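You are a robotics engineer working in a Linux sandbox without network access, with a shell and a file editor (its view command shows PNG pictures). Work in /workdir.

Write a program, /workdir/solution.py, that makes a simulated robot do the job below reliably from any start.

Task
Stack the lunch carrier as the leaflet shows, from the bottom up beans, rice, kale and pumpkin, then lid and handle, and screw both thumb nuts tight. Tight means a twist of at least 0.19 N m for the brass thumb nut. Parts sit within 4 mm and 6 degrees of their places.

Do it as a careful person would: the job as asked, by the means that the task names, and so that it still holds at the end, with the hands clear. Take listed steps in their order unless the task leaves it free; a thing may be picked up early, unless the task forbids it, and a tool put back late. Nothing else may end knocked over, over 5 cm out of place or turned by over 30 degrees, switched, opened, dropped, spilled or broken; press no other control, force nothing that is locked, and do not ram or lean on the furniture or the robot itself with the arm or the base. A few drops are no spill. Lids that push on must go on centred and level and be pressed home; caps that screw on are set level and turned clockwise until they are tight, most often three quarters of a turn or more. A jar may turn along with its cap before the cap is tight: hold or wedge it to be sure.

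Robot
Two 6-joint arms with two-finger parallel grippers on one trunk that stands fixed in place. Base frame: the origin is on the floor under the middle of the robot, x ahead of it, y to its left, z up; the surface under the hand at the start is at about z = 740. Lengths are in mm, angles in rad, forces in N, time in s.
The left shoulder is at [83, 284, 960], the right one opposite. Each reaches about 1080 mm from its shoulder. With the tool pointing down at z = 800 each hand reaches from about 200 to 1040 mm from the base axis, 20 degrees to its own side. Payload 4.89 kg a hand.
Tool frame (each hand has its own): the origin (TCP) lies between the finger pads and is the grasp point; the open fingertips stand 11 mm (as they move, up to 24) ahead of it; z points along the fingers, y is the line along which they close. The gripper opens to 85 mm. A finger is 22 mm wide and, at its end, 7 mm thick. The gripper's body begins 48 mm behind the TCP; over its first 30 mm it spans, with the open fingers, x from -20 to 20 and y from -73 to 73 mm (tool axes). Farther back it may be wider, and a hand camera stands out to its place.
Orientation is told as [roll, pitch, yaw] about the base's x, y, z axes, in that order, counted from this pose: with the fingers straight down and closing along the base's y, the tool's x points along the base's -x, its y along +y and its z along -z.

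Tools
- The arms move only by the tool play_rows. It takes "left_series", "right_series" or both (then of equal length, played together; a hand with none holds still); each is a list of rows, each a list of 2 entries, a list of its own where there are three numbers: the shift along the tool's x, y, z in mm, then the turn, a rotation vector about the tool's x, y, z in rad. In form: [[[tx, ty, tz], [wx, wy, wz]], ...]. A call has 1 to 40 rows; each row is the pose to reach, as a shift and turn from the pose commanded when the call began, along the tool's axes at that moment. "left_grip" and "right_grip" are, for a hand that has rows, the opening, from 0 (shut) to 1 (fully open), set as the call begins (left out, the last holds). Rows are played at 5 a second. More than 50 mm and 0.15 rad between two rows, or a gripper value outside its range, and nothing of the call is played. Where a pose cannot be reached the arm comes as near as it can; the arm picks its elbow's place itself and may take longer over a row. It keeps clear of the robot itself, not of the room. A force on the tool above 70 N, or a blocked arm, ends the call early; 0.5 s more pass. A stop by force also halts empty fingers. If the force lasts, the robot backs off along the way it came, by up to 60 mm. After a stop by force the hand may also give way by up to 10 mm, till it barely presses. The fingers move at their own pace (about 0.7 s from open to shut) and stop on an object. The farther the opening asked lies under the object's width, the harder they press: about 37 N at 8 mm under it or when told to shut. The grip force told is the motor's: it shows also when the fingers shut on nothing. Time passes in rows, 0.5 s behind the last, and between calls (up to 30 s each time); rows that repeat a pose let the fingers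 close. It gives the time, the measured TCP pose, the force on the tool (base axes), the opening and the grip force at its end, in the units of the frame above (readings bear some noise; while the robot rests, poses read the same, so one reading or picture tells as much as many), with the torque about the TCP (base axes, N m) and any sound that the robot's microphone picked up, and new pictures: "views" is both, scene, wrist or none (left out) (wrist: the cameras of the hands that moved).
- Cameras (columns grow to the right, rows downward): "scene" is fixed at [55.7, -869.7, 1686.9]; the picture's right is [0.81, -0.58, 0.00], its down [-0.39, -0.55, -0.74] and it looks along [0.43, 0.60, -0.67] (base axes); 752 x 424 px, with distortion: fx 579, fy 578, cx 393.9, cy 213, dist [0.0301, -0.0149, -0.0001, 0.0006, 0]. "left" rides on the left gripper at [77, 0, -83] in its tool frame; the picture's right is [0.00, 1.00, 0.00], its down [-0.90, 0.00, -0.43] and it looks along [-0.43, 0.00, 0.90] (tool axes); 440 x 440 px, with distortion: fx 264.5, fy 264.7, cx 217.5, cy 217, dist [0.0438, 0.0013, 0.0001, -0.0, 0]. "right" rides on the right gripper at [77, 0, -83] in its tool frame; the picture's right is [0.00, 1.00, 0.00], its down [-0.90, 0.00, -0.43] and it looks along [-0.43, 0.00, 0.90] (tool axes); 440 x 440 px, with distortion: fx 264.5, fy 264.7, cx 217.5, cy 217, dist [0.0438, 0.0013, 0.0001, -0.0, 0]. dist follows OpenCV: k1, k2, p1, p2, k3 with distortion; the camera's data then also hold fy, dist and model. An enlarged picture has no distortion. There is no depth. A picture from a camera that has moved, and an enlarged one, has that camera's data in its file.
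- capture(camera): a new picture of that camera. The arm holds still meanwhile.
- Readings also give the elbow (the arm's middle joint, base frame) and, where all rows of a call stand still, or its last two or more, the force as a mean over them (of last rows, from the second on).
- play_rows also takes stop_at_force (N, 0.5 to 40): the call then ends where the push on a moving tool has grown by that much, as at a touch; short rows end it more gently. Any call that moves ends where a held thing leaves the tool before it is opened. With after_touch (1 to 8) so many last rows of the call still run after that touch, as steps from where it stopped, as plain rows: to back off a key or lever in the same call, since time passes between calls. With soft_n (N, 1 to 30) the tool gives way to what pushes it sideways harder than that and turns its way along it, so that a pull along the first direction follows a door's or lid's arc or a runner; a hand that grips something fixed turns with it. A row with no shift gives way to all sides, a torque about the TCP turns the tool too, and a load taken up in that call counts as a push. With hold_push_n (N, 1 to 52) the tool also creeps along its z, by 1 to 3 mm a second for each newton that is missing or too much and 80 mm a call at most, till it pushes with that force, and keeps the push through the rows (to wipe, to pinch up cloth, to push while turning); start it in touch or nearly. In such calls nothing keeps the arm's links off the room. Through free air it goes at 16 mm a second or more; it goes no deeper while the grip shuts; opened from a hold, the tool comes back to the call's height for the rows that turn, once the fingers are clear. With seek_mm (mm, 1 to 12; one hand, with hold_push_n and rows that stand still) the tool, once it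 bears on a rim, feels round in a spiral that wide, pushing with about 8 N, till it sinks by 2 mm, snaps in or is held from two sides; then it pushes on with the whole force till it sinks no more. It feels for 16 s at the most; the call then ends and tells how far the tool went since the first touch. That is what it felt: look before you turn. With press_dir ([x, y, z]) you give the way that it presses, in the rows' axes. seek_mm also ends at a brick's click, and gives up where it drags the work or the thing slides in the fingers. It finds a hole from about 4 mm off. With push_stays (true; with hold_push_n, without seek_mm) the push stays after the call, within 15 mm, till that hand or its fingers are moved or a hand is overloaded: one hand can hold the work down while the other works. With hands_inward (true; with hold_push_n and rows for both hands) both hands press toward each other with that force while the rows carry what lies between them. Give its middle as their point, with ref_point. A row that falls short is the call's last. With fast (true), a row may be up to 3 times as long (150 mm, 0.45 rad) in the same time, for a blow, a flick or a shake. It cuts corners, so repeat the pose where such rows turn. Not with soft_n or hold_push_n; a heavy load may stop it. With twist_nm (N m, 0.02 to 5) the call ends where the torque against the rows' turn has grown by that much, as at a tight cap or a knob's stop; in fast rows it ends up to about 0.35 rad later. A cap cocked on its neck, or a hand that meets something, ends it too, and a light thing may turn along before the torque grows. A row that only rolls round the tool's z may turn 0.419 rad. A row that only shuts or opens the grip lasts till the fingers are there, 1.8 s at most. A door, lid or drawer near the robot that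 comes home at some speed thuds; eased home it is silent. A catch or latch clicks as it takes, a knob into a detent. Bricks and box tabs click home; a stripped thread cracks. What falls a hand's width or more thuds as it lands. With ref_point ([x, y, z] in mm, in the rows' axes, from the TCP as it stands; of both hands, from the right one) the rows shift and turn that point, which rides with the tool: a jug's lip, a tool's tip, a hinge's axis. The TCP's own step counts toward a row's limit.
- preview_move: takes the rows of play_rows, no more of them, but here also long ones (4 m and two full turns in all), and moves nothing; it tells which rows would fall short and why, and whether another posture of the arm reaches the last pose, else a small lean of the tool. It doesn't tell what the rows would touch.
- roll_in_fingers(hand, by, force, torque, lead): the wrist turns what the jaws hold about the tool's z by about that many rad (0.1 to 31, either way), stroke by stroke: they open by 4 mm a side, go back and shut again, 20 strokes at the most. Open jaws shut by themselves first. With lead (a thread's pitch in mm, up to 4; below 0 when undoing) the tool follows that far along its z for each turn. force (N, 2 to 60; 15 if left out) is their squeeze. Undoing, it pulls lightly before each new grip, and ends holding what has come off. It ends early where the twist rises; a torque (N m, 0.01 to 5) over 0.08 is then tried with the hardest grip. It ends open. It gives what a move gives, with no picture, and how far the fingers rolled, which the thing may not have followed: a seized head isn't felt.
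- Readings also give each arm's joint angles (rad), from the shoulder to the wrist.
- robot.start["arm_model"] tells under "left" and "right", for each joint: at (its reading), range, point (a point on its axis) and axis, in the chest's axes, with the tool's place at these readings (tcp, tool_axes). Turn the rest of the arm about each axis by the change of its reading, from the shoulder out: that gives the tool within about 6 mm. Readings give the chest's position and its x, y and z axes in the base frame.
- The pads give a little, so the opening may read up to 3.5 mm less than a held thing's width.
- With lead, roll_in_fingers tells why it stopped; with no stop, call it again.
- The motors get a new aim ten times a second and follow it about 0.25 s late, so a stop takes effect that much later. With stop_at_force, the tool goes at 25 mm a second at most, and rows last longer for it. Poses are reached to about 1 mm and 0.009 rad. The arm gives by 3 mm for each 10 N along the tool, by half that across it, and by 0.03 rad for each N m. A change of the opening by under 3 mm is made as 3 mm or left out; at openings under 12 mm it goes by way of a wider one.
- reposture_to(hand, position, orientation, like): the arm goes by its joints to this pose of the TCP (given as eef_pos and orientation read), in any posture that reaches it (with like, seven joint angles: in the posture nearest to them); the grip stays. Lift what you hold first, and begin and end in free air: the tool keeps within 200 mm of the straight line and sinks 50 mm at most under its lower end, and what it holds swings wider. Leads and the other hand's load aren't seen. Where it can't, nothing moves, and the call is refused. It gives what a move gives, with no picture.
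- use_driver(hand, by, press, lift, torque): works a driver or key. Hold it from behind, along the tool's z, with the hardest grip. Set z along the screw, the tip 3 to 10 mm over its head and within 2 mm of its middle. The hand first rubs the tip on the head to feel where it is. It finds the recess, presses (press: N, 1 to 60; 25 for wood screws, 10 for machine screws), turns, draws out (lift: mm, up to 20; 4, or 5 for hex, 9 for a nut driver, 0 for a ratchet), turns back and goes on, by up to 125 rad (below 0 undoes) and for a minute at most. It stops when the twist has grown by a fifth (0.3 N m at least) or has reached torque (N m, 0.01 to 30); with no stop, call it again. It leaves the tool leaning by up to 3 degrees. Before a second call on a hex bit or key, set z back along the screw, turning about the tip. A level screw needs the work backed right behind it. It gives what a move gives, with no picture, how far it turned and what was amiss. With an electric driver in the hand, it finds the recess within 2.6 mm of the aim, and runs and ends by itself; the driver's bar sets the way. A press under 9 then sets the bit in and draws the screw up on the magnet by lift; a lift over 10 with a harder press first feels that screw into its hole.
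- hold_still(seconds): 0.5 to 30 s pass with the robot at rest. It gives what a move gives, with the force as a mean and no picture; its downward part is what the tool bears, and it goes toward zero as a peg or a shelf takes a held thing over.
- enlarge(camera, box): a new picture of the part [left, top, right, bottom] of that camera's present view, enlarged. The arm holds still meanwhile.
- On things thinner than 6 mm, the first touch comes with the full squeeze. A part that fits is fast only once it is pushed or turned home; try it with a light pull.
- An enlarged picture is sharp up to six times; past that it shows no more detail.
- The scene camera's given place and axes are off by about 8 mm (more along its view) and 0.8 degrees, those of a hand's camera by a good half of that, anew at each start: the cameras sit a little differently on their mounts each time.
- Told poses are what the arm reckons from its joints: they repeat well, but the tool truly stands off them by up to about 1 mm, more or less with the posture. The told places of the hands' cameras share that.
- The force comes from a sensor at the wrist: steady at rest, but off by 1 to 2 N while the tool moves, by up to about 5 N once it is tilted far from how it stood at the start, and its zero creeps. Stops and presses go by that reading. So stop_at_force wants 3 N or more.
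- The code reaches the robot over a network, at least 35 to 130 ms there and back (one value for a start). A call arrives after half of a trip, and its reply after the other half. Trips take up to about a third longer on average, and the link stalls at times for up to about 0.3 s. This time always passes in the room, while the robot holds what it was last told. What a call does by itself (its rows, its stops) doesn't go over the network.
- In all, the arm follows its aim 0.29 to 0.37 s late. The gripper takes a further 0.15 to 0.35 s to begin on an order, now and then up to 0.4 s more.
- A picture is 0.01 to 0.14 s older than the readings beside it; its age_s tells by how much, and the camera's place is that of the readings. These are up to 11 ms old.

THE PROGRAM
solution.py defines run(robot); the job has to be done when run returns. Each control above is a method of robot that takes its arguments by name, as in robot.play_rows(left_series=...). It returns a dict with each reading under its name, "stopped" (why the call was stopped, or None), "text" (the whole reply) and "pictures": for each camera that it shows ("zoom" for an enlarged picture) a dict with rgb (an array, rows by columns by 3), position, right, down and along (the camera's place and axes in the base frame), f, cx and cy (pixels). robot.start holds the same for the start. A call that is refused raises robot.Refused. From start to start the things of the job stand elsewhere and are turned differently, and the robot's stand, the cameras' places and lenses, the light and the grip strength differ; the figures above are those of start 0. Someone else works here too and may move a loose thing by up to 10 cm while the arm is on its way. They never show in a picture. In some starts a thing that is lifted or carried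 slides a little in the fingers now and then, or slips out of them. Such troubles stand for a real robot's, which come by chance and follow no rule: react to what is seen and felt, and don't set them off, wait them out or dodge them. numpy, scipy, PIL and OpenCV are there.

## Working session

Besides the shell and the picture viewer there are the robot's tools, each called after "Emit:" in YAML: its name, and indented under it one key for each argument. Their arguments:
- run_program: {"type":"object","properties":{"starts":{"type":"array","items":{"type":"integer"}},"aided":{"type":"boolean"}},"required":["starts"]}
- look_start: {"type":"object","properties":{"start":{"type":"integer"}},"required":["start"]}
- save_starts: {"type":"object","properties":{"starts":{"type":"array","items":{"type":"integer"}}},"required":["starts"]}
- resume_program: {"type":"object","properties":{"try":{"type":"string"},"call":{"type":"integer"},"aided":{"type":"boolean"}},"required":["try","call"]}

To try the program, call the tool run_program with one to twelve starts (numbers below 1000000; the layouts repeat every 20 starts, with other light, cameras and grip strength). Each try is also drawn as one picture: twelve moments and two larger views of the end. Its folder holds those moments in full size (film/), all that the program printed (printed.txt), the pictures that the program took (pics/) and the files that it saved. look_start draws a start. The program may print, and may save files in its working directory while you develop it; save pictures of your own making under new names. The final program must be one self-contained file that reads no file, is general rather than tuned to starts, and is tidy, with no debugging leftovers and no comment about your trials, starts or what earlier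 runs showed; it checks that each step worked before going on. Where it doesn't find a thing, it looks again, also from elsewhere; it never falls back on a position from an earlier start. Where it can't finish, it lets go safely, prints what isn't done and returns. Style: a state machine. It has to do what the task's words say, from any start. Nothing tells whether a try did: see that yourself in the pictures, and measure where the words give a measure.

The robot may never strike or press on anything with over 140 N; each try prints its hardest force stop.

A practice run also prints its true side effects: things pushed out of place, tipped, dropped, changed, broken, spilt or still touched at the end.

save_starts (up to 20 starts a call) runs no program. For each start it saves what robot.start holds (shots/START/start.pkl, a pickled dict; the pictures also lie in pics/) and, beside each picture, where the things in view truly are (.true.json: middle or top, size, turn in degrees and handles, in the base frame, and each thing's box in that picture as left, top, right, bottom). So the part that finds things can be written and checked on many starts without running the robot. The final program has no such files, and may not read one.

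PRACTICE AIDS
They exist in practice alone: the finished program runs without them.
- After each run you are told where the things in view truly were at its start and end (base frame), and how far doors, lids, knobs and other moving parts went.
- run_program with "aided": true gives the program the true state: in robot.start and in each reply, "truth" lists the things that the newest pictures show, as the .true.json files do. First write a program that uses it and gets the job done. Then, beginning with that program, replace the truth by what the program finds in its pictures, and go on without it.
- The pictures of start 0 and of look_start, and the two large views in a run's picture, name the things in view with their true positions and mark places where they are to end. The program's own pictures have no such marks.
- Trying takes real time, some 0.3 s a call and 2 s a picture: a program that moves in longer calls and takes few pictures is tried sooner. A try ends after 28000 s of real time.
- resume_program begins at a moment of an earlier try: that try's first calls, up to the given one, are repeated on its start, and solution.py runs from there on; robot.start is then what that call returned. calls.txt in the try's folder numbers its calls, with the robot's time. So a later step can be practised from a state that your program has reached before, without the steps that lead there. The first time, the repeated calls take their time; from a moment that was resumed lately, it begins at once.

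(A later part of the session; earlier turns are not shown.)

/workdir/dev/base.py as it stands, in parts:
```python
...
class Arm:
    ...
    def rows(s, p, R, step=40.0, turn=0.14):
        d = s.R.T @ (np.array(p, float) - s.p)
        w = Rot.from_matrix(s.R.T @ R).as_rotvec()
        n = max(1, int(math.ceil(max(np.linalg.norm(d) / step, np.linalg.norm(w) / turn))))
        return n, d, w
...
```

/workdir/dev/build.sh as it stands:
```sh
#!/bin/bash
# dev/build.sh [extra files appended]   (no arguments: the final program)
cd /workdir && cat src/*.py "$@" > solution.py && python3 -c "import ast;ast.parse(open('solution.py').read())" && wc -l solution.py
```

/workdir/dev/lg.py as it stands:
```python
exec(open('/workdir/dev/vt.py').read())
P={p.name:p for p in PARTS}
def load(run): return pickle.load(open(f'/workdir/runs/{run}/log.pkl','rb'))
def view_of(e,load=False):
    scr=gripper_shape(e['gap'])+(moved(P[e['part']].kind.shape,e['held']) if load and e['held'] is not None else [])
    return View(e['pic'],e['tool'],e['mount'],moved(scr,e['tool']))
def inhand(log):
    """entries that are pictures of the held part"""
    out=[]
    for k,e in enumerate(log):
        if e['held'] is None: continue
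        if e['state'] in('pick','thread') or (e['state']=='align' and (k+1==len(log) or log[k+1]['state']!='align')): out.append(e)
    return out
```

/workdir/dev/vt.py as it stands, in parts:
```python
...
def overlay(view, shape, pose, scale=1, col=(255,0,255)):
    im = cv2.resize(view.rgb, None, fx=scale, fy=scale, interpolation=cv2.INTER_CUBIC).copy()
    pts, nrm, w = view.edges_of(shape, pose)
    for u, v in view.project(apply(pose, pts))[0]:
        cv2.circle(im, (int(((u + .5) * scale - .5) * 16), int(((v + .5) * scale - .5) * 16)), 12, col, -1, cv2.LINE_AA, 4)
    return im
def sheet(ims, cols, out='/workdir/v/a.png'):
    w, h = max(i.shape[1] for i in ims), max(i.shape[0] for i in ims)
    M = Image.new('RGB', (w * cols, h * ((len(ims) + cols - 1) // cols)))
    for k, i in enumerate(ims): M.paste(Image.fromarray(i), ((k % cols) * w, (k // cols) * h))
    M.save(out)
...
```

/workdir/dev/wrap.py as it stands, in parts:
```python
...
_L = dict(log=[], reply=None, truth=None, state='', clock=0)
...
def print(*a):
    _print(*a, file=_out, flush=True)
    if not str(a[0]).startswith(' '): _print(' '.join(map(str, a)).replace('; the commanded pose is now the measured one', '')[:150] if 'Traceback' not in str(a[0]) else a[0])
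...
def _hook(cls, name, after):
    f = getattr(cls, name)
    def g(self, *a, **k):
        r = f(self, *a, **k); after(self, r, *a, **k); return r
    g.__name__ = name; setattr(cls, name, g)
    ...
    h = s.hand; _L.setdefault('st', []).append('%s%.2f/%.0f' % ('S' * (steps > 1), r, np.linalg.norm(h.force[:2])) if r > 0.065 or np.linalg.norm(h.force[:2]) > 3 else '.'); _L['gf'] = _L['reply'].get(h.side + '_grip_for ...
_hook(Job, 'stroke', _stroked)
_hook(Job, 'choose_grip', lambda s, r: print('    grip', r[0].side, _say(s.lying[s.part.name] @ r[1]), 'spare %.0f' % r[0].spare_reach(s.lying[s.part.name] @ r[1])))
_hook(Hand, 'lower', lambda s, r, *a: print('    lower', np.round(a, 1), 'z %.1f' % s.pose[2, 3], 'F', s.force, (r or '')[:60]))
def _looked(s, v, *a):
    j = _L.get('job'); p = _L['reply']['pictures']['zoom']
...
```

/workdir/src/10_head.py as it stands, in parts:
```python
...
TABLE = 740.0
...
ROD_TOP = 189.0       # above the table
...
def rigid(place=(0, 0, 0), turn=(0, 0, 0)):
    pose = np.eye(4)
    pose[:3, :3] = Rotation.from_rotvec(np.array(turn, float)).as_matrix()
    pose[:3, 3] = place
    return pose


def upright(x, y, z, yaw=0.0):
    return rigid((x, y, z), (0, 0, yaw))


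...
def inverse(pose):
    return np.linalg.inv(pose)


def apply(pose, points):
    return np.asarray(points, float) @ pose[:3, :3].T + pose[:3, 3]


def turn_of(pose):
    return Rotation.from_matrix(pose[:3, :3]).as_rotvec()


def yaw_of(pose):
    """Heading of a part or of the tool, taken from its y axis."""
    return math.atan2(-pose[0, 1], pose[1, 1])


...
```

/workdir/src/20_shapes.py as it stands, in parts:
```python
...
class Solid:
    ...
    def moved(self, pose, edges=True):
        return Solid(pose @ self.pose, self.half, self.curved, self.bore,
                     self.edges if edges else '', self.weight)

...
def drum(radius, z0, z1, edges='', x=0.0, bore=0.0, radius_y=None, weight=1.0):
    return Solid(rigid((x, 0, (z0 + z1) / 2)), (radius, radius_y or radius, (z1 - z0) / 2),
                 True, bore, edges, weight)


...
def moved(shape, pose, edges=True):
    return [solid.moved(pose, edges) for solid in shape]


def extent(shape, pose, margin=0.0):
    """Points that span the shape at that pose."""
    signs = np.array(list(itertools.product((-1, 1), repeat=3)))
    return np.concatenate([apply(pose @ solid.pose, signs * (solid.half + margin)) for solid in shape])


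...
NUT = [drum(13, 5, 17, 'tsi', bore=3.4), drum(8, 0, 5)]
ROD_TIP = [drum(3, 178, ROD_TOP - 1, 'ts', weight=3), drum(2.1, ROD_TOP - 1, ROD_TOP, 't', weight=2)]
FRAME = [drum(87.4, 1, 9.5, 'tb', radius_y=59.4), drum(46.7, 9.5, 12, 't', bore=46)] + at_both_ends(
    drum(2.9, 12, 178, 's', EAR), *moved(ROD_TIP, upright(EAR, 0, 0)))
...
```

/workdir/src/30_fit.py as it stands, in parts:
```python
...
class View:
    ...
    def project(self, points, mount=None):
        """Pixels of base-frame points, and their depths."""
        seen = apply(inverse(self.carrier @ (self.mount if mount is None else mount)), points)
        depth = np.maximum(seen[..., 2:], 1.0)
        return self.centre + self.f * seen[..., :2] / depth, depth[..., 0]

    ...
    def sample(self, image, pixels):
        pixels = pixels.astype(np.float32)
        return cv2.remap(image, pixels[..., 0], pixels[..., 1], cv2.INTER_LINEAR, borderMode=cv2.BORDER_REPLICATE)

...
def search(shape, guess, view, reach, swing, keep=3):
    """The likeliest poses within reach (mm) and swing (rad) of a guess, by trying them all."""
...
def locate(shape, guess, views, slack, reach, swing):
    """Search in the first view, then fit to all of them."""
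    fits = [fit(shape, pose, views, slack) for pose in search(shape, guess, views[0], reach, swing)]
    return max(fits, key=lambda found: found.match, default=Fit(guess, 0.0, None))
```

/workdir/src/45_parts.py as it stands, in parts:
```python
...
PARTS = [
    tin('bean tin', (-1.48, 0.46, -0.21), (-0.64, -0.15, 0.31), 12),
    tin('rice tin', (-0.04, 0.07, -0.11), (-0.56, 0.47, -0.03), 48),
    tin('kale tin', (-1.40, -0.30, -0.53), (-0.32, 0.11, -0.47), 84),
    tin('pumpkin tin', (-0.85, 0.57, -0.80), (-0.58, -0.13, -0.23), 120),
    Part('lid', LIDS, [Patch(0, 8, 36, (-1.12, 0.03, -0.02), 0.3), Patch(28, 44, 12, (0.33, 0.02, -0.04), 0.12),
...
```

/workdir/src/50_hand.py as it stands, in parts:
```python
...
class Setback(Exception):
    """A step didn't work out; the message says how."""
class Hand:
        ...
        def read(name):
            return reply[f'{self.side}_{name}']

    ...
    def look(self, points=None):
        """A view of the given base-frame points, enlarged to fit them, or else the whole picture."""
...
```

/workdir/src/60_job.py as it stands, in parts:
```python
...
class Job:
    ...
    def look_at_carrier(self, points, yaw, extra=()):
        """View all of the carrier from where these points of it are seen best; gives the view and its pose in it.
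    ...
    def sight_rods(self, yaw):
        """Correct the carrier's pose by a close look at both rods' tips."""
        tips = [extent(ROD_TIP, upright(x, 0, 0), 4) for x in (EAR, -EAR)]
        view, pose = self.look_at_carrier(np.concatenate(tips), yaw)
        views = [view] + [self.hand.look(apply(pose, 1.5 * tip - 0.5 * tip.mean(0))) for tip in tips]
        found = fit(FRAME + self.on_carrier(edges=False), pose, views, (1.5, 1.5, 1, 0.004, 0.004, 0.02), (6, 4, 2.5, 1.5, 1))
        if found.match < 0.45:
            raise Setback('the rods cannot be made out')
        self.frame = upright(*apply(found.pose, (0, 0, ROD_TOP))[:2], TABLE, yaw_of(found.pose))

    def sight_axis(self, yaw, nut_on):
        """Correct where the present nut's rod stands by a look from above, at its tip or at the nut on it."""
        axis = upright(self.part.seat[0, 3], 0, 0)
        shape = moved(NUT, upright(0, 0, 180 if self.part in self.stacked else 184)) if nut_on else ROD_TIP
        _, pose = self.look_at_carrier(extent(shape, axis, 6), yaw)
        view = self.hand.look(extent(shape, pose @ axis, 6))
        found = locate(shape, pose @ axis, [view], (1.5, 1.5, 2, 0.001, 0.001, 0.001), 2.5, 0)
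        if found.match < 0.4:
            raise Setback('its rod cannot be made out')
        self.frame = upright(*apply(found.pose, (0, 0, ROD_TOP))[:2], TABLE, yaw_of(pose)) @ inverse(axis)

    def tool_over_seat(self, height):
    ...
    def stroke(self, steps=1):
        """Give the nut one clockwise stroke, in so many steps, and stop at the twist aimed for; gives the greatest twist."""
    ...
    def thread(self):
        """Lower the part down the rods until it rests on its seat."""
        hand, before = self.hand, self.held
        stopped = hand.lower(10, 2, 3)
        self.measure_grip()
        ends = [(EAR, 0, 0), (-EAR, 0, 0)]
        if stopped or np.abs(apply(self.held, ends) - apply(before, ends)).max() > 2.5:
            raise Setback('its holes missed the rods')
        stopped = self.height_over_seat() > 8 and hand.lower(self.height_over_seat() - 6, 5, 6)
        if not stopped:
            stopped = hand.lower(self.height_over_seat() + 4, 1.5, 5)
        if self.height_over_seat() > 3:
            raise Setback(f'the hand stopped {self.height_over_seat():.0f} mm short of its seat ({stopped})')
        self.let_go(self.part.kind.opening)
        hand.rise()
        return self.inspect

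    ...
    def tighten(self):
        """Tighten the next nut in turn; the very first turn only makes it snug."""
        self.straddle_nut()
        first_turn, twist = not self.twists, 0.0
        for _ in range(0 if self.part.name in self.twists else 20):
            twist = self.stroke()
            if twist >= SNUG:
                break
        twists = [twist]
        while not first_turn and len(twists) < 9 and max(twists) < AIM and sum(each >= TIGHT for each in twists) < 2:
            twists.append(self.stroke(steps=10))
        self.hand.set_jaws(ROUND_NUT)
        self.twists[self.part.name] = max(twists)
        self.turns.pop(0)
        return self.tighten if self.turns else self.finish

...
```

```bash
cd /workdir && cp -r src src_027
for s in 23 39; do echo == $s; grep -B4 -A5 "cannot be made" runs/027_start$s/dev.txt | cut -c1-200; done; echo == 38; grep -B14 -A10 "missed" runs/027_start38/dev.txt | cut -c1-170; echo == 39;  grep -B3 -A9 "shut at" runs/027_start39/dev.txt | cut -c1-170; grep -h "strokes" runs/027_start{23,40,39}/dev.txt | cut -c1-200
```

```text
== 23
     m 1.00
   463 #299 pick first nut left
    held (0.5 -0.2 25.8 yaw 0.0 tilt -0.2 0.1) gap 25.9 err[0.3 0.1 1.3 0.0] m 0.80 0.81
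   478 #309 align first nut left
first nut: its rod cannot be made out
   483 #313 recover first nut left
   485 #314 align first nut left
    carrier (573.3 -57.3 740.0 yaw -5.9 tilt 0.0 0.0) err[0.3 -0.3 0.0 0.1] m 0.75 0.79 0.73
    held (0.6 -0.2 25.7 yaw -0.0 tilt -0.5 0.1) gap 25.9 err[-0.5 -0.1 1.6 0.0] m 0.80
   493 #324 set_nut first nut left
== 39
     m 1.00
   459 #286 pick first nut left
    held (0.8 -0.3 25.3 yaw -22.5 tilt 0.2 0.0) gap 25.5 err[0.2 0.4 1.0 0.0] m 0.93 0.81
   476 #297 align first nut left
first nut: its rod cannot be made out
   481 #301 recover first nut left
   483 #302 align first nut left
    carrier (613.0 123.4 740.0 yaw -4.4 tilt 0.0 0.0) err[0.0 0.4 0.0 0.6] m 0.76 0.77 0.80 0.44 0.63
    held (0.8 -0.3 22.0 yaw -22.5 tilt -0.0 0.1) gap 24.7 err[0.1 0.6 1.2 0.0] m 0.84
   492 #312 set_nut first nut left
== 38
    TEXT heard: thud
handle: the right hand did not arrive (stopped in row 9 (right hand): the held thing left the tool; the commanded pose is now the measured one)
   343 #229 recover handle right
   345 #230 approach handle right
    grip right (683.3 -231.5 804.5 yaw 101.8 tilt 0.0 0.0) spare 271
     m 0.91 0.92 0.92
   346 #232 pick handle right
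    held (-0.5 -0.2 65.2 yaw 89.9 tilt -0.4 -0.6) gap 69.9 err[-0.6 0.6 -0.8 0.1] m 0.88 0.87 0.87 0.88
   359 #240 align handle right
    carrier (469.7 109.9 740.0 yaw -28.8 tilt -0.0 0.0) err[-0.3 -0.1 0.0 0.2] m 0.89 0.88 0.88 0.89
    held (-0.4 -0.1 65.0 yaw 90.0 tilt -0.4 -0.5) gap 69.9 err[-0.4 0.1 -0.4 -0.0] m 0.88
   371 #251 thread handle right
    lower [10  2  3] z 988.6 F [-0.6  0.1  0.2] 
    held (-0.4 -0.3 69.4 yaw 90.2 tilt -0.5 -0.2) gap 69.9 err[-0.1 0.0 -0.8 0.4] m 0.89
handle: its holes missed the rods
   373 #253 recover handle right
   375 #254 align handle right
    carrier (469.6 110.2 740.0 yaw -28.8 tilt -0.0 0.0) err[-0.4 0.2 0.0 0.2] m 0.89 0.88 0.89 0.91
    held (-0.4 -0.2 69.2 yaw 90.1 tilt -0.4 -0.2) gap 69.9 err[0.2 -0.2 -0.4 0.4] m 0.89
   384 #264 thread handle right
    lower [10  2  3] z 992.3 F [-0.4  0.2 -0.5] 
    held (-0.3 -0.3 69.4 yaw 90.1 tilt -0.4 -0.2) gap 69.9 err[-0.4 0.1 -1.1 -0.1] m 0.89
    lower [6.9 5.  6. ] z 985.8 F [-0.3  0.2 -0.2] 
    lower [10.4  1.5  5. ] z 978.5 F [-0.5 -0.4  0.2] stopped in row 9 (right hand): the force on the tool changed
   392 #270 inspect handle right
== 39
    grip left (670.9 406.4 788.0 yaw -1.0 tilt 0.0 0.0) spare 313
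     m 0.94 0.94 0.94
   134 #74 pick rice tin left
rice tin: the fingers shut at 0.0 mm
   145 #80 recover rice tin left
   149 #82 approach rice tin left
    grip left (671.3 406.3 788.0 yaw -1.3 tilt 0.0 0.0) spare 312
     m 0.85 0.85 0.85
   150 #84 approach rice tin left
    grip left (642.6 490.5 788.1 yaw -0.7 tilt 0.0 0.0) spare 337
     m 0.95 0.94 0.94
   153 #86 pick rice tin left
    STOP stopped in row 5 (left hand): the held thing left the tool; the commanded pose is now the measured one
    strokes . . . . . . . . . . . . . . . . . . . . . . . . grip 19.4
    strokes 0.05/3 . . . . . . . . . . . . . . . . . . . . . 0.00/3 . grip 19.2
    strokes . . . . . . 0.07/2 0.16/1 grip 20.1
    strokes . . . . 0.09/0 S0.13/1 S0.17/1 S0.28/1 grip 19.9
    strokes S0.27/0 grip 19.8
    strokes S0.27/0 grip 20.3
    strokes S0.27/0 grip 19.6
    strokes . . . . . . . 0.01/3 . . . . . . . . . . . . . . . . grip 43.0
    strokes . . . . 0.04/3 . . . 0.02/5 . . . . . . . . . . . . . . . grip 42.2
    strokes . . . . . . 0.10/1 grip 43.0
    strokes . . . 0.06/5 . 0.10/0 S0.19/1 S0.53/0 grip 42.1
    strokes S0.29/1 grip 43.0
    strokes S0.43/1 grip 43.0
    strokes S0.29/3 grip 42.3
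    strokes . . . . . . . . . . . . . . . . . . . . . . . . grip 41.7
    strokes 0.02/3 0.03/4 . . . . . . . . . . . . . . . . . . . . . . grip 41.8
    strokes . . . . . 0.07/0 0.11/1 grip 41.5
    strokes . 0.05/4 . . . 0.08/1 S0.17/0 S0.34/0 grip 41.6
    strokes S0.30/1 grip 41.9
    strokes S0.31/0 grip 41.2
    strokes S0.29/2 grip 41.4
```

```bash
cd /workdir && grep -l crack runs/027*/dev.txt; cat > dev/d1.py <<'EOF'
exec(open('/workdir/dev/lg.py').read())
ims=[]
for run in ['027_start23','027_start39','027_start37','027_start41']:
    log=load(run)
    es=[(k,e) for k,e in enumerate(log) if e['state']=='align' and 'nut' in e['part']]
    k,e=es[1]; e0=es[0][1]
    v=view_of(e,True); v0=view_of(e0,True)
    whole=FRAME+[s for p in PARTS[:e['stacked']] for s in moved(p.kind.shape,p.seat)]
    pose=locate(whole,e['frame'],[v0],(3,3,1,.004,.004,.05),8,.1).pose
    axis=upright(P[e['part']].seat[0,3],0,0)
    f=locate(ROD_TIP,pose@axis,[v],(1.5,1.5,2,.001,.001,.001),2.5,0)
    print(run,f.match,(f.pose-pose@axis)[:3,3], 'scale', v.f/v.project(apply(f.pose,(0,0,189)))[1], v.eye-apply(f.pose,(0,0,189)))
    ims.append(cv2.resize(overlay(v,ROD_TIP,f.pose),(330,330)))
sheet(ims,4)
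EOF
python3 dev/d1.py
```

```text
027_start23 0.31761006289308175 [-0.68  0.74  4.63] scale 10.452274919845431 [  0.88  -1.62 167.59]
027_start39 0.26058631921824105 [-1.65 -0.38 -2.8 ] scale 10.118183068987856 [  0.54   0.79 173.83]
027_start37 0.7558528428093646 [1.21 1.03 0.04] scale 9.540928426524749 [  0.62  -1.47 183.1 ]
027_start41 0.7047619047619048 [ 0.32 -0.26  8.21] scale 10.209292941674489 [  1.15  -0.28 172.03]
```

View /workdir/v/a.png

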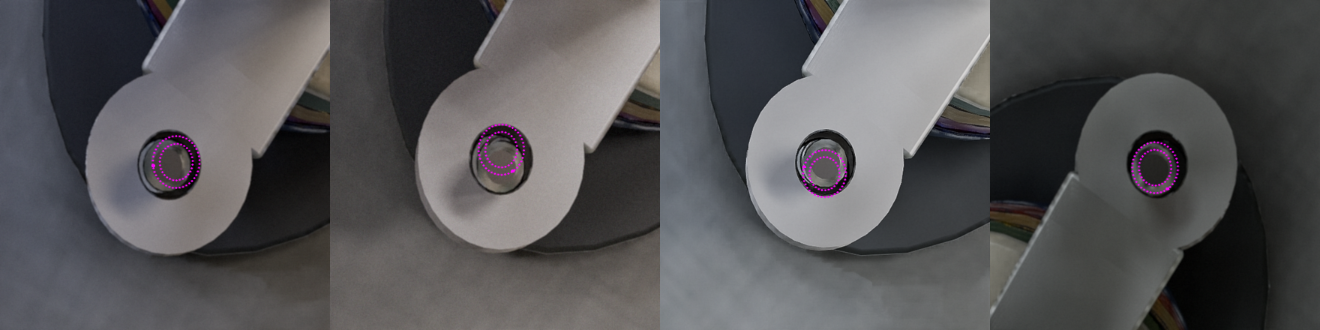

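```bash
cd /workdir && cat > dev/d2.py <<'EOF'
exec(open('/workdir/dev/lg.py').read())
import os
EAR_TOP=[drum(11.5,170,178,'ti',bore=4.3)]
def rod_in_hole(view, hole):
    """the rod's tip is lighter than the gap around it"""
    steps=np.arange(-1.6,1.61,0.1)
    shifts=np.array([(x,y,0) for x in steps for y in steps if math.hypot(x,y)<1.6])
    t=np.linspace(0,2*math.pi,48,endpoint=False); ring=np.c_[np.cos(t),np.sin(t),0*t]
    light=np.log(view.image.mean(2)+8)
    def around(r): return view.sample(light, view.project(apply(hole,shifts[:,None]+r*ring+(0,0,ROD_TOP-1)))[0]).mean(1)
    score=around(2.6)-around(3.3)
    return shifts[np.argmax(score)], score.max()
ims=[]
for run in sorted(r for r in os.listdir('/workdir/runs') if r[:3] in('025','027') and r!='025_start23'):
    log=load(run)
    for name in('first nut','second nut'):
        es=[e for e in log if e['state']=='align' and e['part']==name]
        e0,e=es[:2]
        v=view_of(e,True); v0=view_of(e0,True)
        whole=FRAME+[s for p in PARTS[:e['stacked']] for s in moved(p.kind.shape,p.seat)]
        pose=locate(whole,e['frame'],[v0],(3,3,1,.004,.004,.05),8,.1).pose
        axis=upright(P[e['part']].seat[0,3],0,0)
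        f=locate(EAR_TOP,pose@axis,[v],(1.5,1.5,2,.001,.001,.001),2.5,0)
        d,sc=rod_in_hole(v,f.pose)
        print(run,'%.2f'%f.match,(f.pose-pose@axis)[:3,3],d,'%.2f'%sc)
        im=overlay(v,EAR_TOP+moved([drum(3,187,188,'t')],rigid(d)),f.pose)
        c=v.project(apply(f.pose,(0,0,189)))[0].astype(int)
        ims.append(cv2.resize(im[max(c[1]-65,0):c[1]+65,max(c[0]-65,0):c[0]+65],(150,150)))
sheet(ims,8)
EOF
python3 dev/d2.py
```

```text
025_start34 0.78 [ 0.41 -0.13  0.73] [-0.9  0.   0. ] 1.02
025_start34 0.78 [ 0.28 -0.04  3.21] [-0.5  0.5  0. ] 0.96
025_start35 0.80 [0.2  0.03 1.03] [-0.3 -0.7  0. ] 1.33
025_start35 0.76 [ 0.02 -0.2   1.94] [0.2 0.7 0. ] 0.93
027_start23 0.80 [-0.    0.13  1.82] [0.1 0.  0. ] 0.90
027_start23 0.80 [-0.07  0.15  0.45] [-0.2 -0.4  0. ] 0.44
027_start37 0.78 [0.01 0.18 1.24] [ 0.1 -0.2  0. ] 0.93
027_start37 0.82 [-0.27  0.04  0.86] [-0.2 -0.2  0. ] 0.90
027_start38 0.80 [-0.06  0.02  0.99] [ 0.5 -0.5  0. ] 1.07
027_start38 0.81 [-0.1  -0.03  1.38] [ 0.4 -0.6  0. ] 0.92
027_start39 0.80 [-0.6   0.15  0.92] [0.6 0.4 0. ] 0.69
027_start39 0.58 [1.48 0.51 0.74] [-0.3  0.6  0. ] 0.18
027_start40 0.76 [-0.47 -0.07  0.88] [0.8 0.  0. ] 0.93
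027_start40 0.81 [-0.2   0.07  1.57] [0.3 0.4 0. ] 0.87
027_start41 0.74 [0.15 0.11 2.63] [-0.7  0.   0. ] 1.19
027_start41 0.72 [0.18 0.4  0.21] [-0.7 -0.2  0. ] 0.95
```

View /workdir/v/a.png

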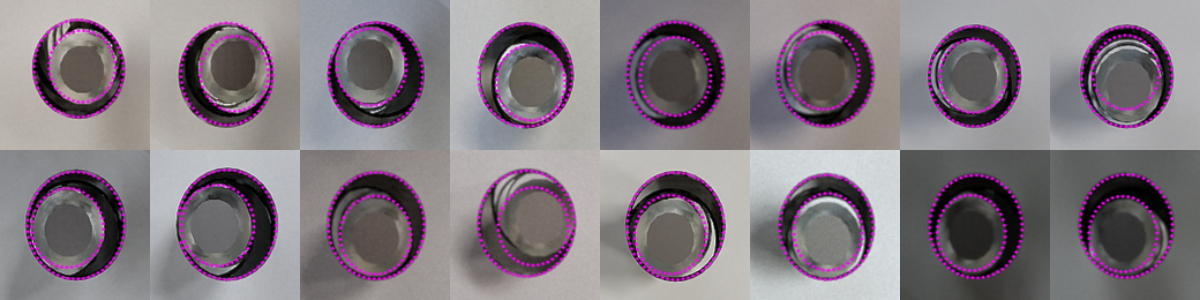

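```bash
cd /workdir && python3 - <<'EOF'
p='/workdir/src/20_shapes.py'; s=open(p).read()
s=s.replace("ROD_TIP = [","TOP_EAR = [drum(11.5, 170, 178, 'ti', bore=4.3)]        # the handle's, as it sits on the stack\nROD_TIP = [")
open(p,'w').write(s)

p='/workdir/src/30_fit.py'; s=open(p).read()
s=s.rstrip('\n')+'''


def rod_in_hole(view, hole):
    """Where a rod stands in the hole at that pose, seen from above: its tip is lighter than the gap round it."""
    steps = np.arange(-1.5, 1.6, 0.1)
    shifts = np.array([(x, y, 0) for x in steps for y in steps if math.hypot(x, y) < 1.6])
    angles = np.linspace(0, 2 * math.pi, 48, endpoint=False)
    ring = np.c_[np.cos(angles), np.sin(angles), 0 * angles]
    light = np.log(view.image.mean(2) + 8)
    tip, gap = (view.sample(light, view.project(apply(hole, shifts[:, None] + radius * ring + (0, 0, ROD_TOP - 1)))[0])
                for radius in (2.6, 3.3))
    return hole @ rigid(shifts[np.argmax((tip - gap).sum(1))])
'''
open(p,'w').write(s)

p='/workdir/src/60_job.py'; s=open(p).read()
s=s.replace('''if nut_on else ROD_TIP
        _, pose = self.look_at_carrier(extent(shape, axis, 6), yaw)
        view = self.hand.look(extent(shape, pose @ axis, 6))
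''','''if nut_on else TOP_EAR
        _, pose = self.look_at_carrier(extent(shape, axis, 4), yaw)
        view = self.hand.look(extent(shape, pose @ axis, 6))
''')
s=s.replace('''        if found.match < 0.4:
            raise Setback('its rod cannot be made out')
        self.frame = upright(*apply(found.pose, (0, 0, ROD_TOP))[:2], TABLE, yaw_of(pose)) @ inverse(axis)
''','''        if found.match < 0.45:
            raise Setback('its rod cannot be made out')
        rod = found.pose if nut_on else rod_in_hole(view, found.pose)
        self.frame = upright(*rod[:2, 3], TABLE, yaw_of(pose)) @ inverse(axis)
''')
s=s.replace('''        if stopped or np.abs(apply(self.held, ends) - apply(before, ends)).max() > 2.5:
''','''        given = apply(before, ends) - apply(self.held, ends)
        if stopped or max(np.abs(given[:, :2]).max(), given[:, 2].max()) > 2.5:
''')
s=s.replace("self.stroke(steps=10)","self.stroke(steps=20)")
open(p,'w').write(s)

p='/workdir/dev/wrap.py'; s=open(p).read()
s=s.replace("_hook(Job, 'stroke', _stroked)","""_hook(Job, 'stroke', _stroked)
def _played(s, r, rows, *a, **k):
    if _L['state'] == 'tighten' and 0.01 < turn_of(rows[-1])[2] < 0.13 and a == (0,): _L.setdefault('st', []).append('%.0f' % (100 * s.twist))
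_hook(Hand, 'play', _played)""")
open(p,'w').write(s)
EOF
dev/build.sh dev/wrap.py
cat > dev/sum.py <<'EOF'
import sys,glob,re
for d in sorted(glob.glob(f'/workdir/runs/{sys.argv[1]}_start*')):
    print('==',d.split('/')[-1])
    for l in open(d+'/dev.txt'):
        if any(re.search(w,l) for w in sys.argv[2:]): print(l.rstrip()[:210])
EOF
```

```text
1269 solution.py
```

Emit:
run_program:
  starts: [42,44,45,46,47,48,49,50,52,53]
  aided: true

```text
start 42: the program ran to its end; ended at 689 s after 438 calls; force stops 0; side effects: none; picture: runs/028_start42/film.png
truly, at the start (base frame, mm): lunch carrier frame middle [544.0, -45.0, 834.0], turned 114.0 degrees; blue bean tin middle [753.0, -187.0, 761.0], turned -67.0 degrees; red rice tin middle [630.0, 212.0, 761.0], turned 165.0 degrees; yellow kale tin middle [554.0, -306.0, 761.0], turned 173.0 degrees; green pumpkin tin middle [908.0, 320.0, 761.0], turned 169.0 degrees; lunch carrier lid middle [758.0, 36.0, 758.0], turned 102.0 degrees; lunch carrier handle middle [921.0, -368.0, 774.0], turned 72.0 degrees; brass thumb nut middle [672.0, 350.0, 748.0], turned 170.0 degrees; brass thumb nut middle [755.0, 306.0, 748.0], turned 2.0 degrees; lunch carrier leaflet middle [995.0, -32.0, 873.0], turned -87.0 degrees
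truly, at the end (base frame, mm): lunch carrier frame middle [544.0, -46.0, 834.0], turned 113.0 degrees; blue bean tin middle [543.0, -46.0, 773.0], turned -67.0 degrees; red rice tin middle [543.0, -46.0, 809.0], turned 114.0 degrees; yellow kale tin middle [544.0, -45.0, 845.0], turned 113.0 degrees; green pumpkin tin middle [544.0, -46.0, 881.0], turned 113.0 degrees; lunch carrier lid middle [543.0, -46.0, 914.0], turned 114.0 degrees; lunch carrier handle middle [544.0, -47.0, 944.0], turned 114.0 degrees; brass thumb nut middle [81.0, 147.0, 59.0], turned 128.0 degrees; brass thumb nut middle [571.0, -109.0, 927.0], turned 68.0 degrees
pumpkin tin: it is not where it was seen
second nut: the left hand did not arrive (stopped in row 8 (left hand): the held thing left the tool)
second nut: it lies out of reach
second nut: it is not on its seat
second nut: it lies out of reach
second nut: it is not on its seat
second nut: it lies out of reach
second nut: it is not on its seat
second nut: it lies out of reach
second nut: it is not on its seat
second nut: it lies out of reach
second nut: it is not on its seat
second nut: it lies out of reach
second nut: it is not on its seat
second nut: it lies out of reach
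second nut: it is not on its seat
second nut: it lies out of reach
second nut: it is not on its seat
second nut: it lies out of reach
second nut: it is not on its seat
second nut: it lies out of reach
second nut: it is not on its seat
second nut: it lies out of reach
second nut: it is not on its seat
second nut: it lies out of reach
Not done: the first nut is not known to be tight.
Not done: the second nut is not in its place.
end clock 689.0 calls 438 pictures 127

start 44: the program ran to its end; ended at 972 s after 573 calls; force stops 0; side effects: none; picture: runs/028_start44/film.png
truly, at the start (base frame, mm): lunch carrier frame middle [547.0, -143.0, 834.0], turned 50.0 degrees; blue bean tin middle [655.0, -432.0, 761.0], turned -81.0 degrees; red rice tin middle [725.0, 56.0, 761.0], turned -177.0 degrees; yellow kale tin middle [430.0, -379.0, 761.0], turned -60.0 degrees; green pumpkin tin middle [702.0, 319.0, 761.0], turned -23.0 degrees; lunch carrier lid middle [736.0, -107.0, 758.0], turned -75.0 degrees; lunch carrier handle middle [770.0, -310.0, 774.0], turned -101.0 degrees; brass thumb nut middle [463.0, 115.0, 748.0], turned 135.0 degrees; brass thumb nut middle [652.0, 191.0, 748.0], turned -24.0 degrees; lunch carrier leaflet middle [936.0, -277.0, 873.0], turned -88.0 degrees
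truly, at the end (base frame, mm): lunch carrier frame middle [547.0, -144.0, 834.0], turned 50.0 degrees; blue bean tin middle [546.0, -144.0, 773.0], turned -129.0 degrees; red rice tin middle [546.0, -144.0, 809.0], turned -130.0 degrees; yellow kale tin middle [547.0, -143.0, 844.0], turned 50.0 degrees; green pumpkin tin middle [548.0, -143.0, 880.0], turned 51.0 degrees; lunch carrier lid middle [548.0, -143.0, 913.0], turned -130.0 degrees; lunch carrier handle middle [547.0, -145.0, 944.0], turned -130.0 degrees; brass thumb nut middle [503.0, -197.0, 926.0], turned 67.0 degrees; brass thumb nut middle [591.0, -90.0, 926.0], turned -66.0 degrees
kale tin: it is not where it was seen
The first nut bears 0.28 N m.
The second nut bears 0.29 N m.
end clock 971.6 calls 573 pictures 101

start 45: the program did not end by itself; ended at 26129 s after 14338 calls; force stops 0; side effects: none; picture: runs/028_start45/film.png
truly, at the start (base frame, mm): lunch carrier frame middle [612.0, -63.0, 834.0], turned 7.0 degrees; blue bean tin middle [797.0, -357.0, 761.0], turned 115.0 degrees; red rice tin middle [567.0, 120.0, 761.0], turned 170.0 degrees; yellow kale tin middle [516.0, -224.0, 761.0], turned -13.0 degrees; green pumpkin tin middle [811.0, 152.0, 761.0], turned -71.0 degrees; lunch carrier lid middle [812.0, -143.0, 758.0], turned -108.0 degrees; lunch carrier handle middle [742.0, -561.0, 774.0], turned -144.0 degrees; brass thumb nut middle [729.0, 340.0, 748.0], turned -26.0 degrees; brass thumb nut middle [863.0, 277.0, 748.0], turned -142.0 degrees
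truly, at the end (base frame, mm): lunch carrier frame middle [612.0, -63.0, 834.0], turned 7.0 degrees; blue bean tin middle [611.0, -64.0, 773.0], turned -172.0 degrees; red rice tin middle [612.0, -63.0, 809.0], turned -172.0 degrees; yellow kale tin middle [612.0, -62.0, 845.0], turned 7.0 degrees; green pumpkin tin middle [611.0, -63.0, 881.0], turned 7.0 degrees; lunch carrier lid middle [612.0, -63.0, 914.0], turned 7.0 degrees; lunch carrier handle middle [766.0, -598.0, 751.0], turned -144.0 degrees; brass thumb nut middle [729.0, 340.0, 748.0], turned -26.0 degrees; brass thumb nut middle [863.0, 277.0, 748.0], turned -142.0 degrees
handle: the right hand did not arrive (stopped in row 9 (right hand): the held thing left the tool)

start 46: the program ran to its end; ended at 918 s after 538 calls; force stops 0; side effects: none; picture: runs/028_start46/film.png
truly, at the start (base frame, mm): lunch carrier frame middle [597.0, 37.0, 834.0], turned -115.0 degrees; blue bean tin middle [807.0, -223.0, 761.0], turned 179.0 degrees; red rice tin middle [508.0, 394.0, 761.0], turned 132.0 degrees; yellow kale tin middle [520.0, -233.0, 761.0], turned 74.0 degrees; green pumpkin tin middle [763.0, 137.0, 761.0], turned -85.0 degrees; lunch carrier lid middle [783.0, -52.0, 758.0], turned -86.0 degrees; lunch carrier handle middle [900.0, -379.0, 774.0], turned -12.0 degrees; brass thumb nut middle [854.0, 124.0, 748.0], turned -138.0 degrees; brass thumb nut middle [869.0, 214.0, 748.0], turned 147.0 degrees
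truly, at the end (base frame, mm): lunch carrier frame middle [596.0, 36.0, 834.0], turned -116.0 degrees; blue bean tin middle [597.0, 35.0, 773.0], turned -116.0 degrees; red rice tin middle [596.0, 36.0, 809.0], turned -116.0 degrees; yellow kale tin middle [597.0, 36.0, 845.0], turned -116.0 degrees; green pumpkin tin middle [597.0, 35.0, 880.0], turned 64.0 degrees; lunch carrier lid middle [597.0, 36.0, 913.0], turned -117.0 degrees; lunch carrier handle middle [596.0, 35.0, 944.0], turned -116.0 degrees; brass thumb nut middle [566.0, -26.0, 926.0], turned -103.0 degrees; brass thumb nut middle [627.0, 97.0, 926.0], turned 162.0 degrees
The first nut bears 0.33 N m.
The second nut bears 0.27 N m.
end clock 917.6 calls 538 pictures 98

start 47: the program ran to its end; ended at 1043 s after 586 calls; force stops 0; side effects: none; picture: runs/028_start47/film.png
truly, at the start (base frame, mm): lunch carrier frame middle [554.0, -51.0, 834.0], turned -10.0 degrees; blue bean tin middle [788.0, -238.0, 761.0], turned 103.0 degrees; red rice tin middle [569.0, 178.0, 761.0], turned 69.0 degrees; yellow kale tin middle [517.0, -274.0, 761.0], turned -104.0 degrees; green pumpkin tin middle [748.0, 216.0, 761.0], turned -81.0 degrees; lunch carrier lid middle [770.0, -38.0, 758.0], turned -13.0 degrees; lunch carrier handle middle [785.0, -495.0, 774.0], turned -136.0 degrees; brass thumb nut middle [777.0, 399.0, 748.0], turned -105.0 degrees; brass thumb nut middle [542.0, 360.0, 748.0], turned -47.0 degrees; lunch carrier leaflet middle [1006.0, -67.0, 873.0], turned -88.0 degrees
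truly, at the end (base frame, mm): lunch carrier frame middle [554.0, -52.0, 834.0], turned -10.0 degrees; blue bean tin middle [554.0, -52.0, 773.0], turned -10.0 degrees; red rice tin middle [553.0, -52.0, 809.0], turned -10.0 degrees; yellow kale tin middle [554.0, -52.0, 845.0], turned 170.0 degrees; green pumpkin tin middle [554.0, -53.0, 880.0], turned -10.0 degrees; lunch carrier lid middle [555.0, -53.0, 913.0], turned -10.0 degrees; lunch carrier handle middle [553.0, -52.0, 944.0], turned -10.0 degrees; brass thumb nut middle [622.0, -64.0, 926.0], turned -156.0 degrees; brass thumb nut middle [486.0, -40.0, 926.0], turned -96.0 degrees
The first nut bears 0.30 N m.
The second nut bears 0.28 N m.
end clock 1042.8 calls 586 pictures 98

start 48: the program ran to its end; ended at 969 s after 572 calls; force stops 0; side effects: none; picture: runs/028_start48/film.png
truly, at the start (base frame, mm): lunch carrier frame middle [514.0, 16.0, 834.0], turned -127.0 degrees; blue bean tin middle [782.0, -188.0, 761.0], turned 14.0 degrees; red rice tin middle [605.0, 271.0, 761.0], turned 169.0 degrees; yellow kale tin middle [557.0, -237.0, 761.0], turned -148.0 degrees; green pumpkin tin middle [802.0, 225.0, 761.0], turned -79.0 degrees; lunch carrier lid middle [721.0, -8.0, 758.0], turned 132.0 degrees; lunch carrier handle middle [597.0, -427.0, 774.0], turned -116.0 degrees; brass thumb nut middle [854.0, 354.0, 748.0], turned -101.0 degrees; brass thumb nut middle [759.0, 400.0, 748.0], turned 87.0 degrees; lunch carrier leaflet middle [998.0, -21.0, 873.0], turned -90.0 degrees
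truly, at the end (base frame, mm): lunch carrier frame middle [514.0, 15.0, 834.0], turned -126.0 degrees; blue bean tin middle [516.0, 15.0, 773.0], turned 54.0 degrees; red rice tin middle [515.0, 15.0, 809.0], turned -126.0 degrees; yellow kale tin middle [514.0, 15.0, 845.0], turned -126.0 degrees; green pumpkin tin middle [515.0, 14.0, 880.0], turned 54.0 degrees; lunch carrier lid middle [515.0, 15.0, 913.0], turned 54.0 degrees; lunch carrier handle middle [514.0, 14.0, 944.0], turned -126.0 degrees; brass thumb nut middle [474.0, -41.0, 926.0], turned -135.0 degrees; brass thumb nut middle [555.0, 71.0, 926.0], turned 127.0 degrees
The first nut bears 0.27 N m.
The second nut bears 0.30 N m.
end clock 969.4 calls 572 pictures 98

start 49: the program ran to its end; ended at 664 s after 399 calls; force stops 0; side effects: none; picture: runs/028_start49/film.png
truly, at the start (base frame, mm): lunch carrier frame middle [518.0, 71.0, 834.0], turned -167.0 degrees; blue bean tin middle [692.0, -95.0, 761.0], turned -85.0 degrees; red rice tin middle [447.0, 224.0, 761.0], turned -1.0 degrees; yellow kale tin middle [550.0, -118.0, 761.0], turned 76.0 degrees; green pumpkin tin middle [734.0, 318.0, 761.0], turned -79.0 degrees; lunch carrier lid middle [737.0, 108.0, 758.0], turned -92.0 degrees; lunch carrier handle middle [528.0, -329.0, 774.0], turned 133.0 degrees; brass thumb nut middle [594.0, 256.0, 748.0], turned 62.0 degrees; brass thumb nut middle [510.0, 365.0, 748.0], turned -149.0 degrees
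truly, at the end (base frame, mm): lunch carrier frame middle [519.0, 71.0, 834.0], turned -167.0 degrees; blue bean tin middle [518.0, 71.0, 773.0], turned -167.0 degrees; red rice tin middle [519.0, 71.0, 809.0], turned 13.0 degrees; yellow kale tin middle [518.0, 71.0, 845.0], turned 13.0 degrees; green pumpkin tin middle [519.0, 71.0, 881.0], turned 13.0 degrees; lunch carrier lid middle [519.0, 70.0, 914.0], turned -167.0 degrees; lunch carrier handle middle [518.0, 71.0, 944.0], turned -167.0 degrees; brass thumb nut middle [737.0, 94.0, 753.0], turned 68.0 degrees; brass thumb nut middle [586.0, 86.0, 927.0], turned 2.0 degrees
kale tin: it is not where it was seen
second nut: the left hand did not arrive (stopped in row 9 (left hand): the held thing left the tool)
second nut: it is not on its seat
second nut: there is no room to grip it
second nut: it is not on its seat
second nut: there is no room to grip it
second nut: it is not on its seat
second nut: there is no room to grip it
second nut: it is not on its seat
second nut: there is no room to grip it
second nut: it is not on its seat
second nut: there is no room to grip it
second nut: it is not on its seat
second nut: there is no room to grip it
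second nut: it is not on its seat
second nut: there is no room to grip it
second nut: it is not on its seat
second nut: there is no room to grip it
second nut: it is not on its seat
second nut: there is no room to grip it
second nut: it is not on its seat
second nut: there is no room to grip it
second nut: it is not on its seat
second nut: there is no room to grip it
second nut: it is not on its seat
second nut: there is no room to grip it
Not done: the first nut is not known to be tight.
Not done: the second nut is not in its place.
end clock 664.3 calls 399 pictures 112

start 50: the program ran to its end; ended at 1002 s after 574 calls; force stops 0; side effects: none; picture: runs/028_start50/film.png
truly, at the start (base frame, mm): lunch carrier frame middle [472.0, 41.0, 834.0], turned -29.0 degrees; blue bean tin middle [694.0, -153.0, 761.0], turned 163.0 degrees; red rice tin middle [581.0, 253.0, 761.0], turned -89.0 degrees; yellow kale tin middle [438.0, -178.0, 761.0], turned -177.0 degrees; green pumpkin tin middle [752.0, 267.0, 761.0], turned -83.0 degrees; lunch carrier lid middle [750.0, 49.0, 758.0], turned -91.0 degrees; lunch carrier handle middle [560.0, -276.0, 774.0], turned -12.0 degrees; brass thumb nut middle [494.0, 290.0, 748.0], turned -102.0 degrees; brass thumb nut middle [628.0, 425.0, 748.0], turned -18.0 degrees; lunch carrier leaflet middle [948.0, 15.0, 873.0], turned -88.0 degrees
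truly, at the end (base frame, mm): lunch carrier frame middle [472.0, 41.0, 834.0], turned -29.0 degrees; blue bean tin middle [471.0, 41.0, 773.0], turned 151.0 degrees; red rice tin middle [472.0, 42.0, 809.0], turned -29.0 degrees; yellow kale tin middle [471.0, 41.0, 845.0], turned 151.0 degrees; green pumpkin tin middle [472.0, 40.0, 880.0], turned -29.0 degrees; lunch carrier lid middle [471.0, 42.0, 913.0], turned -29.0 degrees; lunch carrier handle middle [471.0, 42.0, 944.0], turned -29.0 degrees; brass thumb nut middle [411.0, 75.0, 926.0], turned -171.0 degrees; brass thumb nut middle [532.0, 8.0, 926.0], turned -78.0 degrees
lid: the fingers shut at 0.0 mm
The first nut bears 0.35 N m.
The second nut bears 0.28 N m.
end clock 1002.2 calls 574 pictures 101

start 52: the program ran to its end; ended at 989 s after 549 calls; force stops 0; side effects: none; picture: runs/028_start52/film.png
truly, at the start (base frame, mm): lunch carrier frame middle [550.0, 54.0, 834.0], turned 96.0 degrees; blue bean tin middle [710.0, -161.0, 761.0], turned -89.0 degrees; red rice tin middle [393.0, 263.0, 761.0], turned 44.0 degrees; yellow kale tin middle [463.0, -157.0, 761.0], turned 44.0 degrees; green pumpkin tin middle [665.0, 276.0, 761.0], turned -84.0 degrees; lunch carrier lid middle [745.0, 73.0, 758.0], turned -18.0 degrees; lunch carrier handle middle [489.0, -362.0, 774.0], turned 114.0 degrees; brass thumb nut middle [729.0, 444.0, 748.0], turned -168.0 degrees; brass thumb nut middle [766.0, 300.0, 748.0], turned -7.0 degrees; lunch carrier leaflet middle [958.0, -3.0, 873.0], turned -88.0 degrees
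truly, at the end (base frame, mm): lunch carrier frame middle [551.0, 54.0, 834.0], turned 95.0 degrees; blue bean tin middle [551.0, 54.0, 773.0], turned -85.0 degrees; red rice tin middle [551.0, 55.0, 809.0], turned 95.0 degrees; yellow kale tin middle [550.0, 54.0, 845.0], turned 95.0 degrees; green pumpkin tin middle [550.0, 54.0, 880.0], turned -85.0 degrees; lunch carrier lid middle [550.0, 54.0, 913.0], turned -85.0 degrees; lunch carrier handle middle [550.0, 55.0, 944.0], turned 95.0 degrees; brass thumb nut middle [544.0, 123.0, 926.0], turned 65.0 degrees; brass thumb nut middle [557.0, -14.0, 926.0], turned -123.0 degrees
The first nut bears 0.41 N m.
The second nut bears 0.29 N m.
end clock 989.1 calls 549 pictures 98

start 53: the program ran to its end; ended at 983 s after 580 calls; force stops 0; side effects: none; picture: runs/028_start53/film.png
truly, at the start (base frame, mm): lunch carrier frame middle [531.0, 22.0, 834.0], turned 117.0 degrees; blue bean tin middle [732.0, -141.0, 761.0], turned -87.0 degrees; red rice tin middle [530.0, 279.0, 761.0], turned -39.0 degrees; yellow kale tin middle [529.0, -223.0, 761.0], turned 132.0 degrees; green pumpkin tin middle [704.0, 271.0, 761.0], turned 91.0 degrees; lunch carrier lid middle [718.0, 69.0, 758.0], turned -94.0 degrees; lunch carrier handle middle [739.0, -315.0, 774.0], turned -21.0 degrees; brass thumb nut middle [628.0, 493.0, 748.0], turned -78.0 degrees; brass thumb nut middle [515.0, 451.0, 748.0], turned 163.0 degrees
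truly, at the end (base frame, mm): lunch carrier frame middle [532.0, 20.0, 834.0], turned 116.0 degrees; blue bean tin middle [532.0, 21.0, 773.0], turned 116.0 degrees; red rice tin middle [533.0, 20.0, 809.0], turned -64.0 degrees; yellow kale tin middle [532.0, 19.0, 845.0], turned 116.0 degrees; green pumpkin tin middle [533.0, 20.0, 880.0], turned 116.0 degrees; lunch carrier lid middle [531.0, 20.0, 913.0], turned -64.0 degrees; lunch carrier handle middle [531.0, 21.0, 944.0], turned -64.0 degrees; brass thumb nut middle [562.0, -42.0, 926.0], turned 127.0 degrees; brass thumb nut middle [502.0, 82.0, 926.0], turned 70.0 degrees
kale tin: it is not where it was seen
kale tin: the hand stopped 3 mm short of its seat (stopped in row 6 (left hand): the force on the tool changed by as much as was asked; the commanded 
The first nut bears 0.27 N m.
The second nut bears 0.27 N m.
end clock 982.9 calls 580 pictures 106
```

```bash
cd /workdir
for s in 42 49; do echo == $s; grep -B9 -A12 -m1 "STOP" runs/028_start$s/dev.txt | cut -c1-170; done; echo == 45; grep -B6 -A22 -m1 "STOP" runs/028_start45/dev.txt | cut -c1-170; echo == 53; grep -B8 -A8 "3 mm short" runs/028_start53/dev.txt | cut -c1-170; du -sh runs/028_start45; df -h /workdir | tail -1
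```

```text
== 42
   409 #276 run_down first nut left
    lower [-6.   0.7  3. ] z 947.2 F [ 0.9 -0.3 -0.2] stopped in row 5 (left hand): the force on the tool changed 
    strokes . . . . . . . . . . . . . . . . . . . . . . . 0.03/3 grip 35.4
   546 #331 approach second nut left
    grip left (670.0 350.2 766.5 yaw -22.5 tilt 0.0 -0.0) spare 311
     m 1.00
   549 #333 pick second nut left
    held (0.5 -0.3 25.3 yaw -22.5 tilt -0.5 0.0) gap 25.2 err[-0.5 0.4 0.7 0.0] m 0.97 0.84
   562 #341 align second nut left
    STOP stopped in row 8 (left hand): the held thing left the tool; the commanded pose is now the measured one
    TEXT heard: thud, thud
second nut: the left hand did not arrive (stopped in row 8 (left hand): the held thing left the tool; the commanded pose is now the measured one)
   564 #342 recover second nut left
    TEXT heard: thud
   566 #343 approach second nut left
    grip left (631.1 182.8 766.5 yaw -26.6 tilt 0.0 0.0) spare 307
     m 
   568 #345 survey second nut left
   579 #354 list_parts second nut right
   579 #354 survey second nut right
   598 #367 list_parts second nut left
   598 #367 survey second nut left
== 49
   425 #271 run_down first nut left
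    lower [-6.   0.7  3. ] z 945.0 F [ 0.3 -0.5  1.1] stopped in row 5 (left hand): the force on the tool changed 
    strokes . . . . . . . . . . . . . . . . . . . . . . . . grip 39.5
   566 #323 approach second nut left
    grip left (594.1 254.7 766.5 yaw -22.5 tilt -0.0 -0.0) spare 366
     m 1.00 0.56
   568 #325 pick second nut left
    held (0.1 -0.1 26.6 yaw -22.5 tilt -0.7 0.0) gap 25.5 err[-0.2 0.2 0.4 0.0] m 0.93 0.88
   584 #336 align second nut left
    STOP stopped in row 9 (left hand): the held thing left the tool; the commanded pose is now the measured one
    TEXT heard: thud, thud
second nut: the left hand did not arrive (stopped in row 9 (left hand): the held thing left the tool; the commanded pose is now the measured one)
   587 #337 recover second nut left
   589 #338 inspect second nut left
second nut: it is not on its seat
     m 0.88 0.88 0.26
   590 #341 approach second nut left
second nut: there is no room to grip it
   590 #341 recover second nut left
   595 #343 inspect second nut left
second nut: it is not on its seat
     m 0.89 0.89 0.26
== 45
     m 0.33 0.98 0.98
   321 #208 approach handle right
    grip right (741.4 -561.8 804.5 yaw -53.7 tilt -0.0 0.0) spare 226
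     m 0.94 0.94 0.94
   330 #212 pick handle right
    held (-0.1 -0.7 64.3 yaw -89.7 tilt -0.0 0.1) gap 70.1 err[-0.1 -0.9 0.5 -0.1] m 0.90 0.90 0.90 0.82
    STOP stopped in row 9 (right hand): the held thing left the tool; the commanded pose is now the measured one
    TEXT heard: thud
handle: the right hand did not arrive (stopped in row 9 (right hand): the held thing left the tool; the commanded pose is now the measured one)
   345 #223 recover handle right
   347 #224 approach handle right
    grip right (741.5 -561.8 804.5 yaw -54.1 tilt 0.0 0.0) spare 226
     m 0.46 0.45 0.48
   348 #226 survey handle right
   361 #235 list_parts handle left
   361 #235 approach handle left
    grip right (751.0 -576.2 804.5 yaw -58.0 tilt 0.0 0.0) spare 214
     m 0.52 0.55 0.51
   369 #238 survey handle right
   382 #247 list_parts handle left
   382 #247 approach handle left
    grip right (752.1 -579.2 804.5 yaw -60.5 tilt 0.0 0.0) spare 212
     m 0.49 0.50 0.50
   390 #250 survey handle right
   404 #259 list_parts handle left
   404 #259 approach handle left
    grip right (752.6 -580.8 804.5 yaw -62.8 tilt 0.0 0.0) spare 211
     m 0.49 0.42 0.46
   412 #262 survey handle right
== 53
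   202 #126 align kale tin left
    carrier (531.3 20.9 740.0 yaw -63.0 tilt -0.0 0.0) err[0.3 -1.1 0.0 0.0] m 0.89 0.89 0.89 0.84
    held (0.6 47.6 46.7 yaw -0.7 tilt 0.2 -0.2) gap 5.2 err[-0.1 -1.2 2.3 -0.5] m 0.96
   213 #136 thread kale tin left
    lower [10  2  3] z 941.9 F [-0.6  0.4 -0.8] 
    held (0.6 47.6 46.6 yaw -0.7 tilt 0.3 -0.3) gap 5.2 err[-0.2 -0.1 1.2 -0.0] m 0.97
    lower [65.2  5.   6. ] z 876.8 F [-0.3  0.1 -0.4] 
    lower [10.1  1.5  5. ] z 874.1 F [-0.5 -0.2 -1.9] stopped in row 6 (left hand): the force on the tool changed 
kale tin: the hand stopped 3 mm short of its seat (stopped in row 6 (left hand): the force on the tool changed by as much as was asked; the commanded pose now lies on the
   220 #140 recover kale tin left
   223 #141 align kale tin left
    carrier (531.1 20.8 740.0 yaw -62.9 tilt -0.0 0.0) err[0.1 -1.2 0.0 0.1] m 0.91 0.91 0.90 0.84
    held (1.4 47.6 48.7 yaw -1.4 tilt 0.6 -0.3) gap 5.2 err[-0.1 -0.9 2.0 -0.3] m 0.94
   233 #152 thread kale tin left
    lower [10  2  3] z 943.3 F [ 0.4  0.3 -0.8] 
    held (1.4 47.6 48.8 yaw -1.4 tilt 0.6 -0.3) gap 5.2 err[0.3 -1.0 2.1 0.2] m 0.96
    lower [64.1  5.   6. ] z 879.9 F [ 0.   0.9 -1.2] 
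1.4G	runs/028_start45
/dev/vda        252G  5.6G   76G   7% /
```

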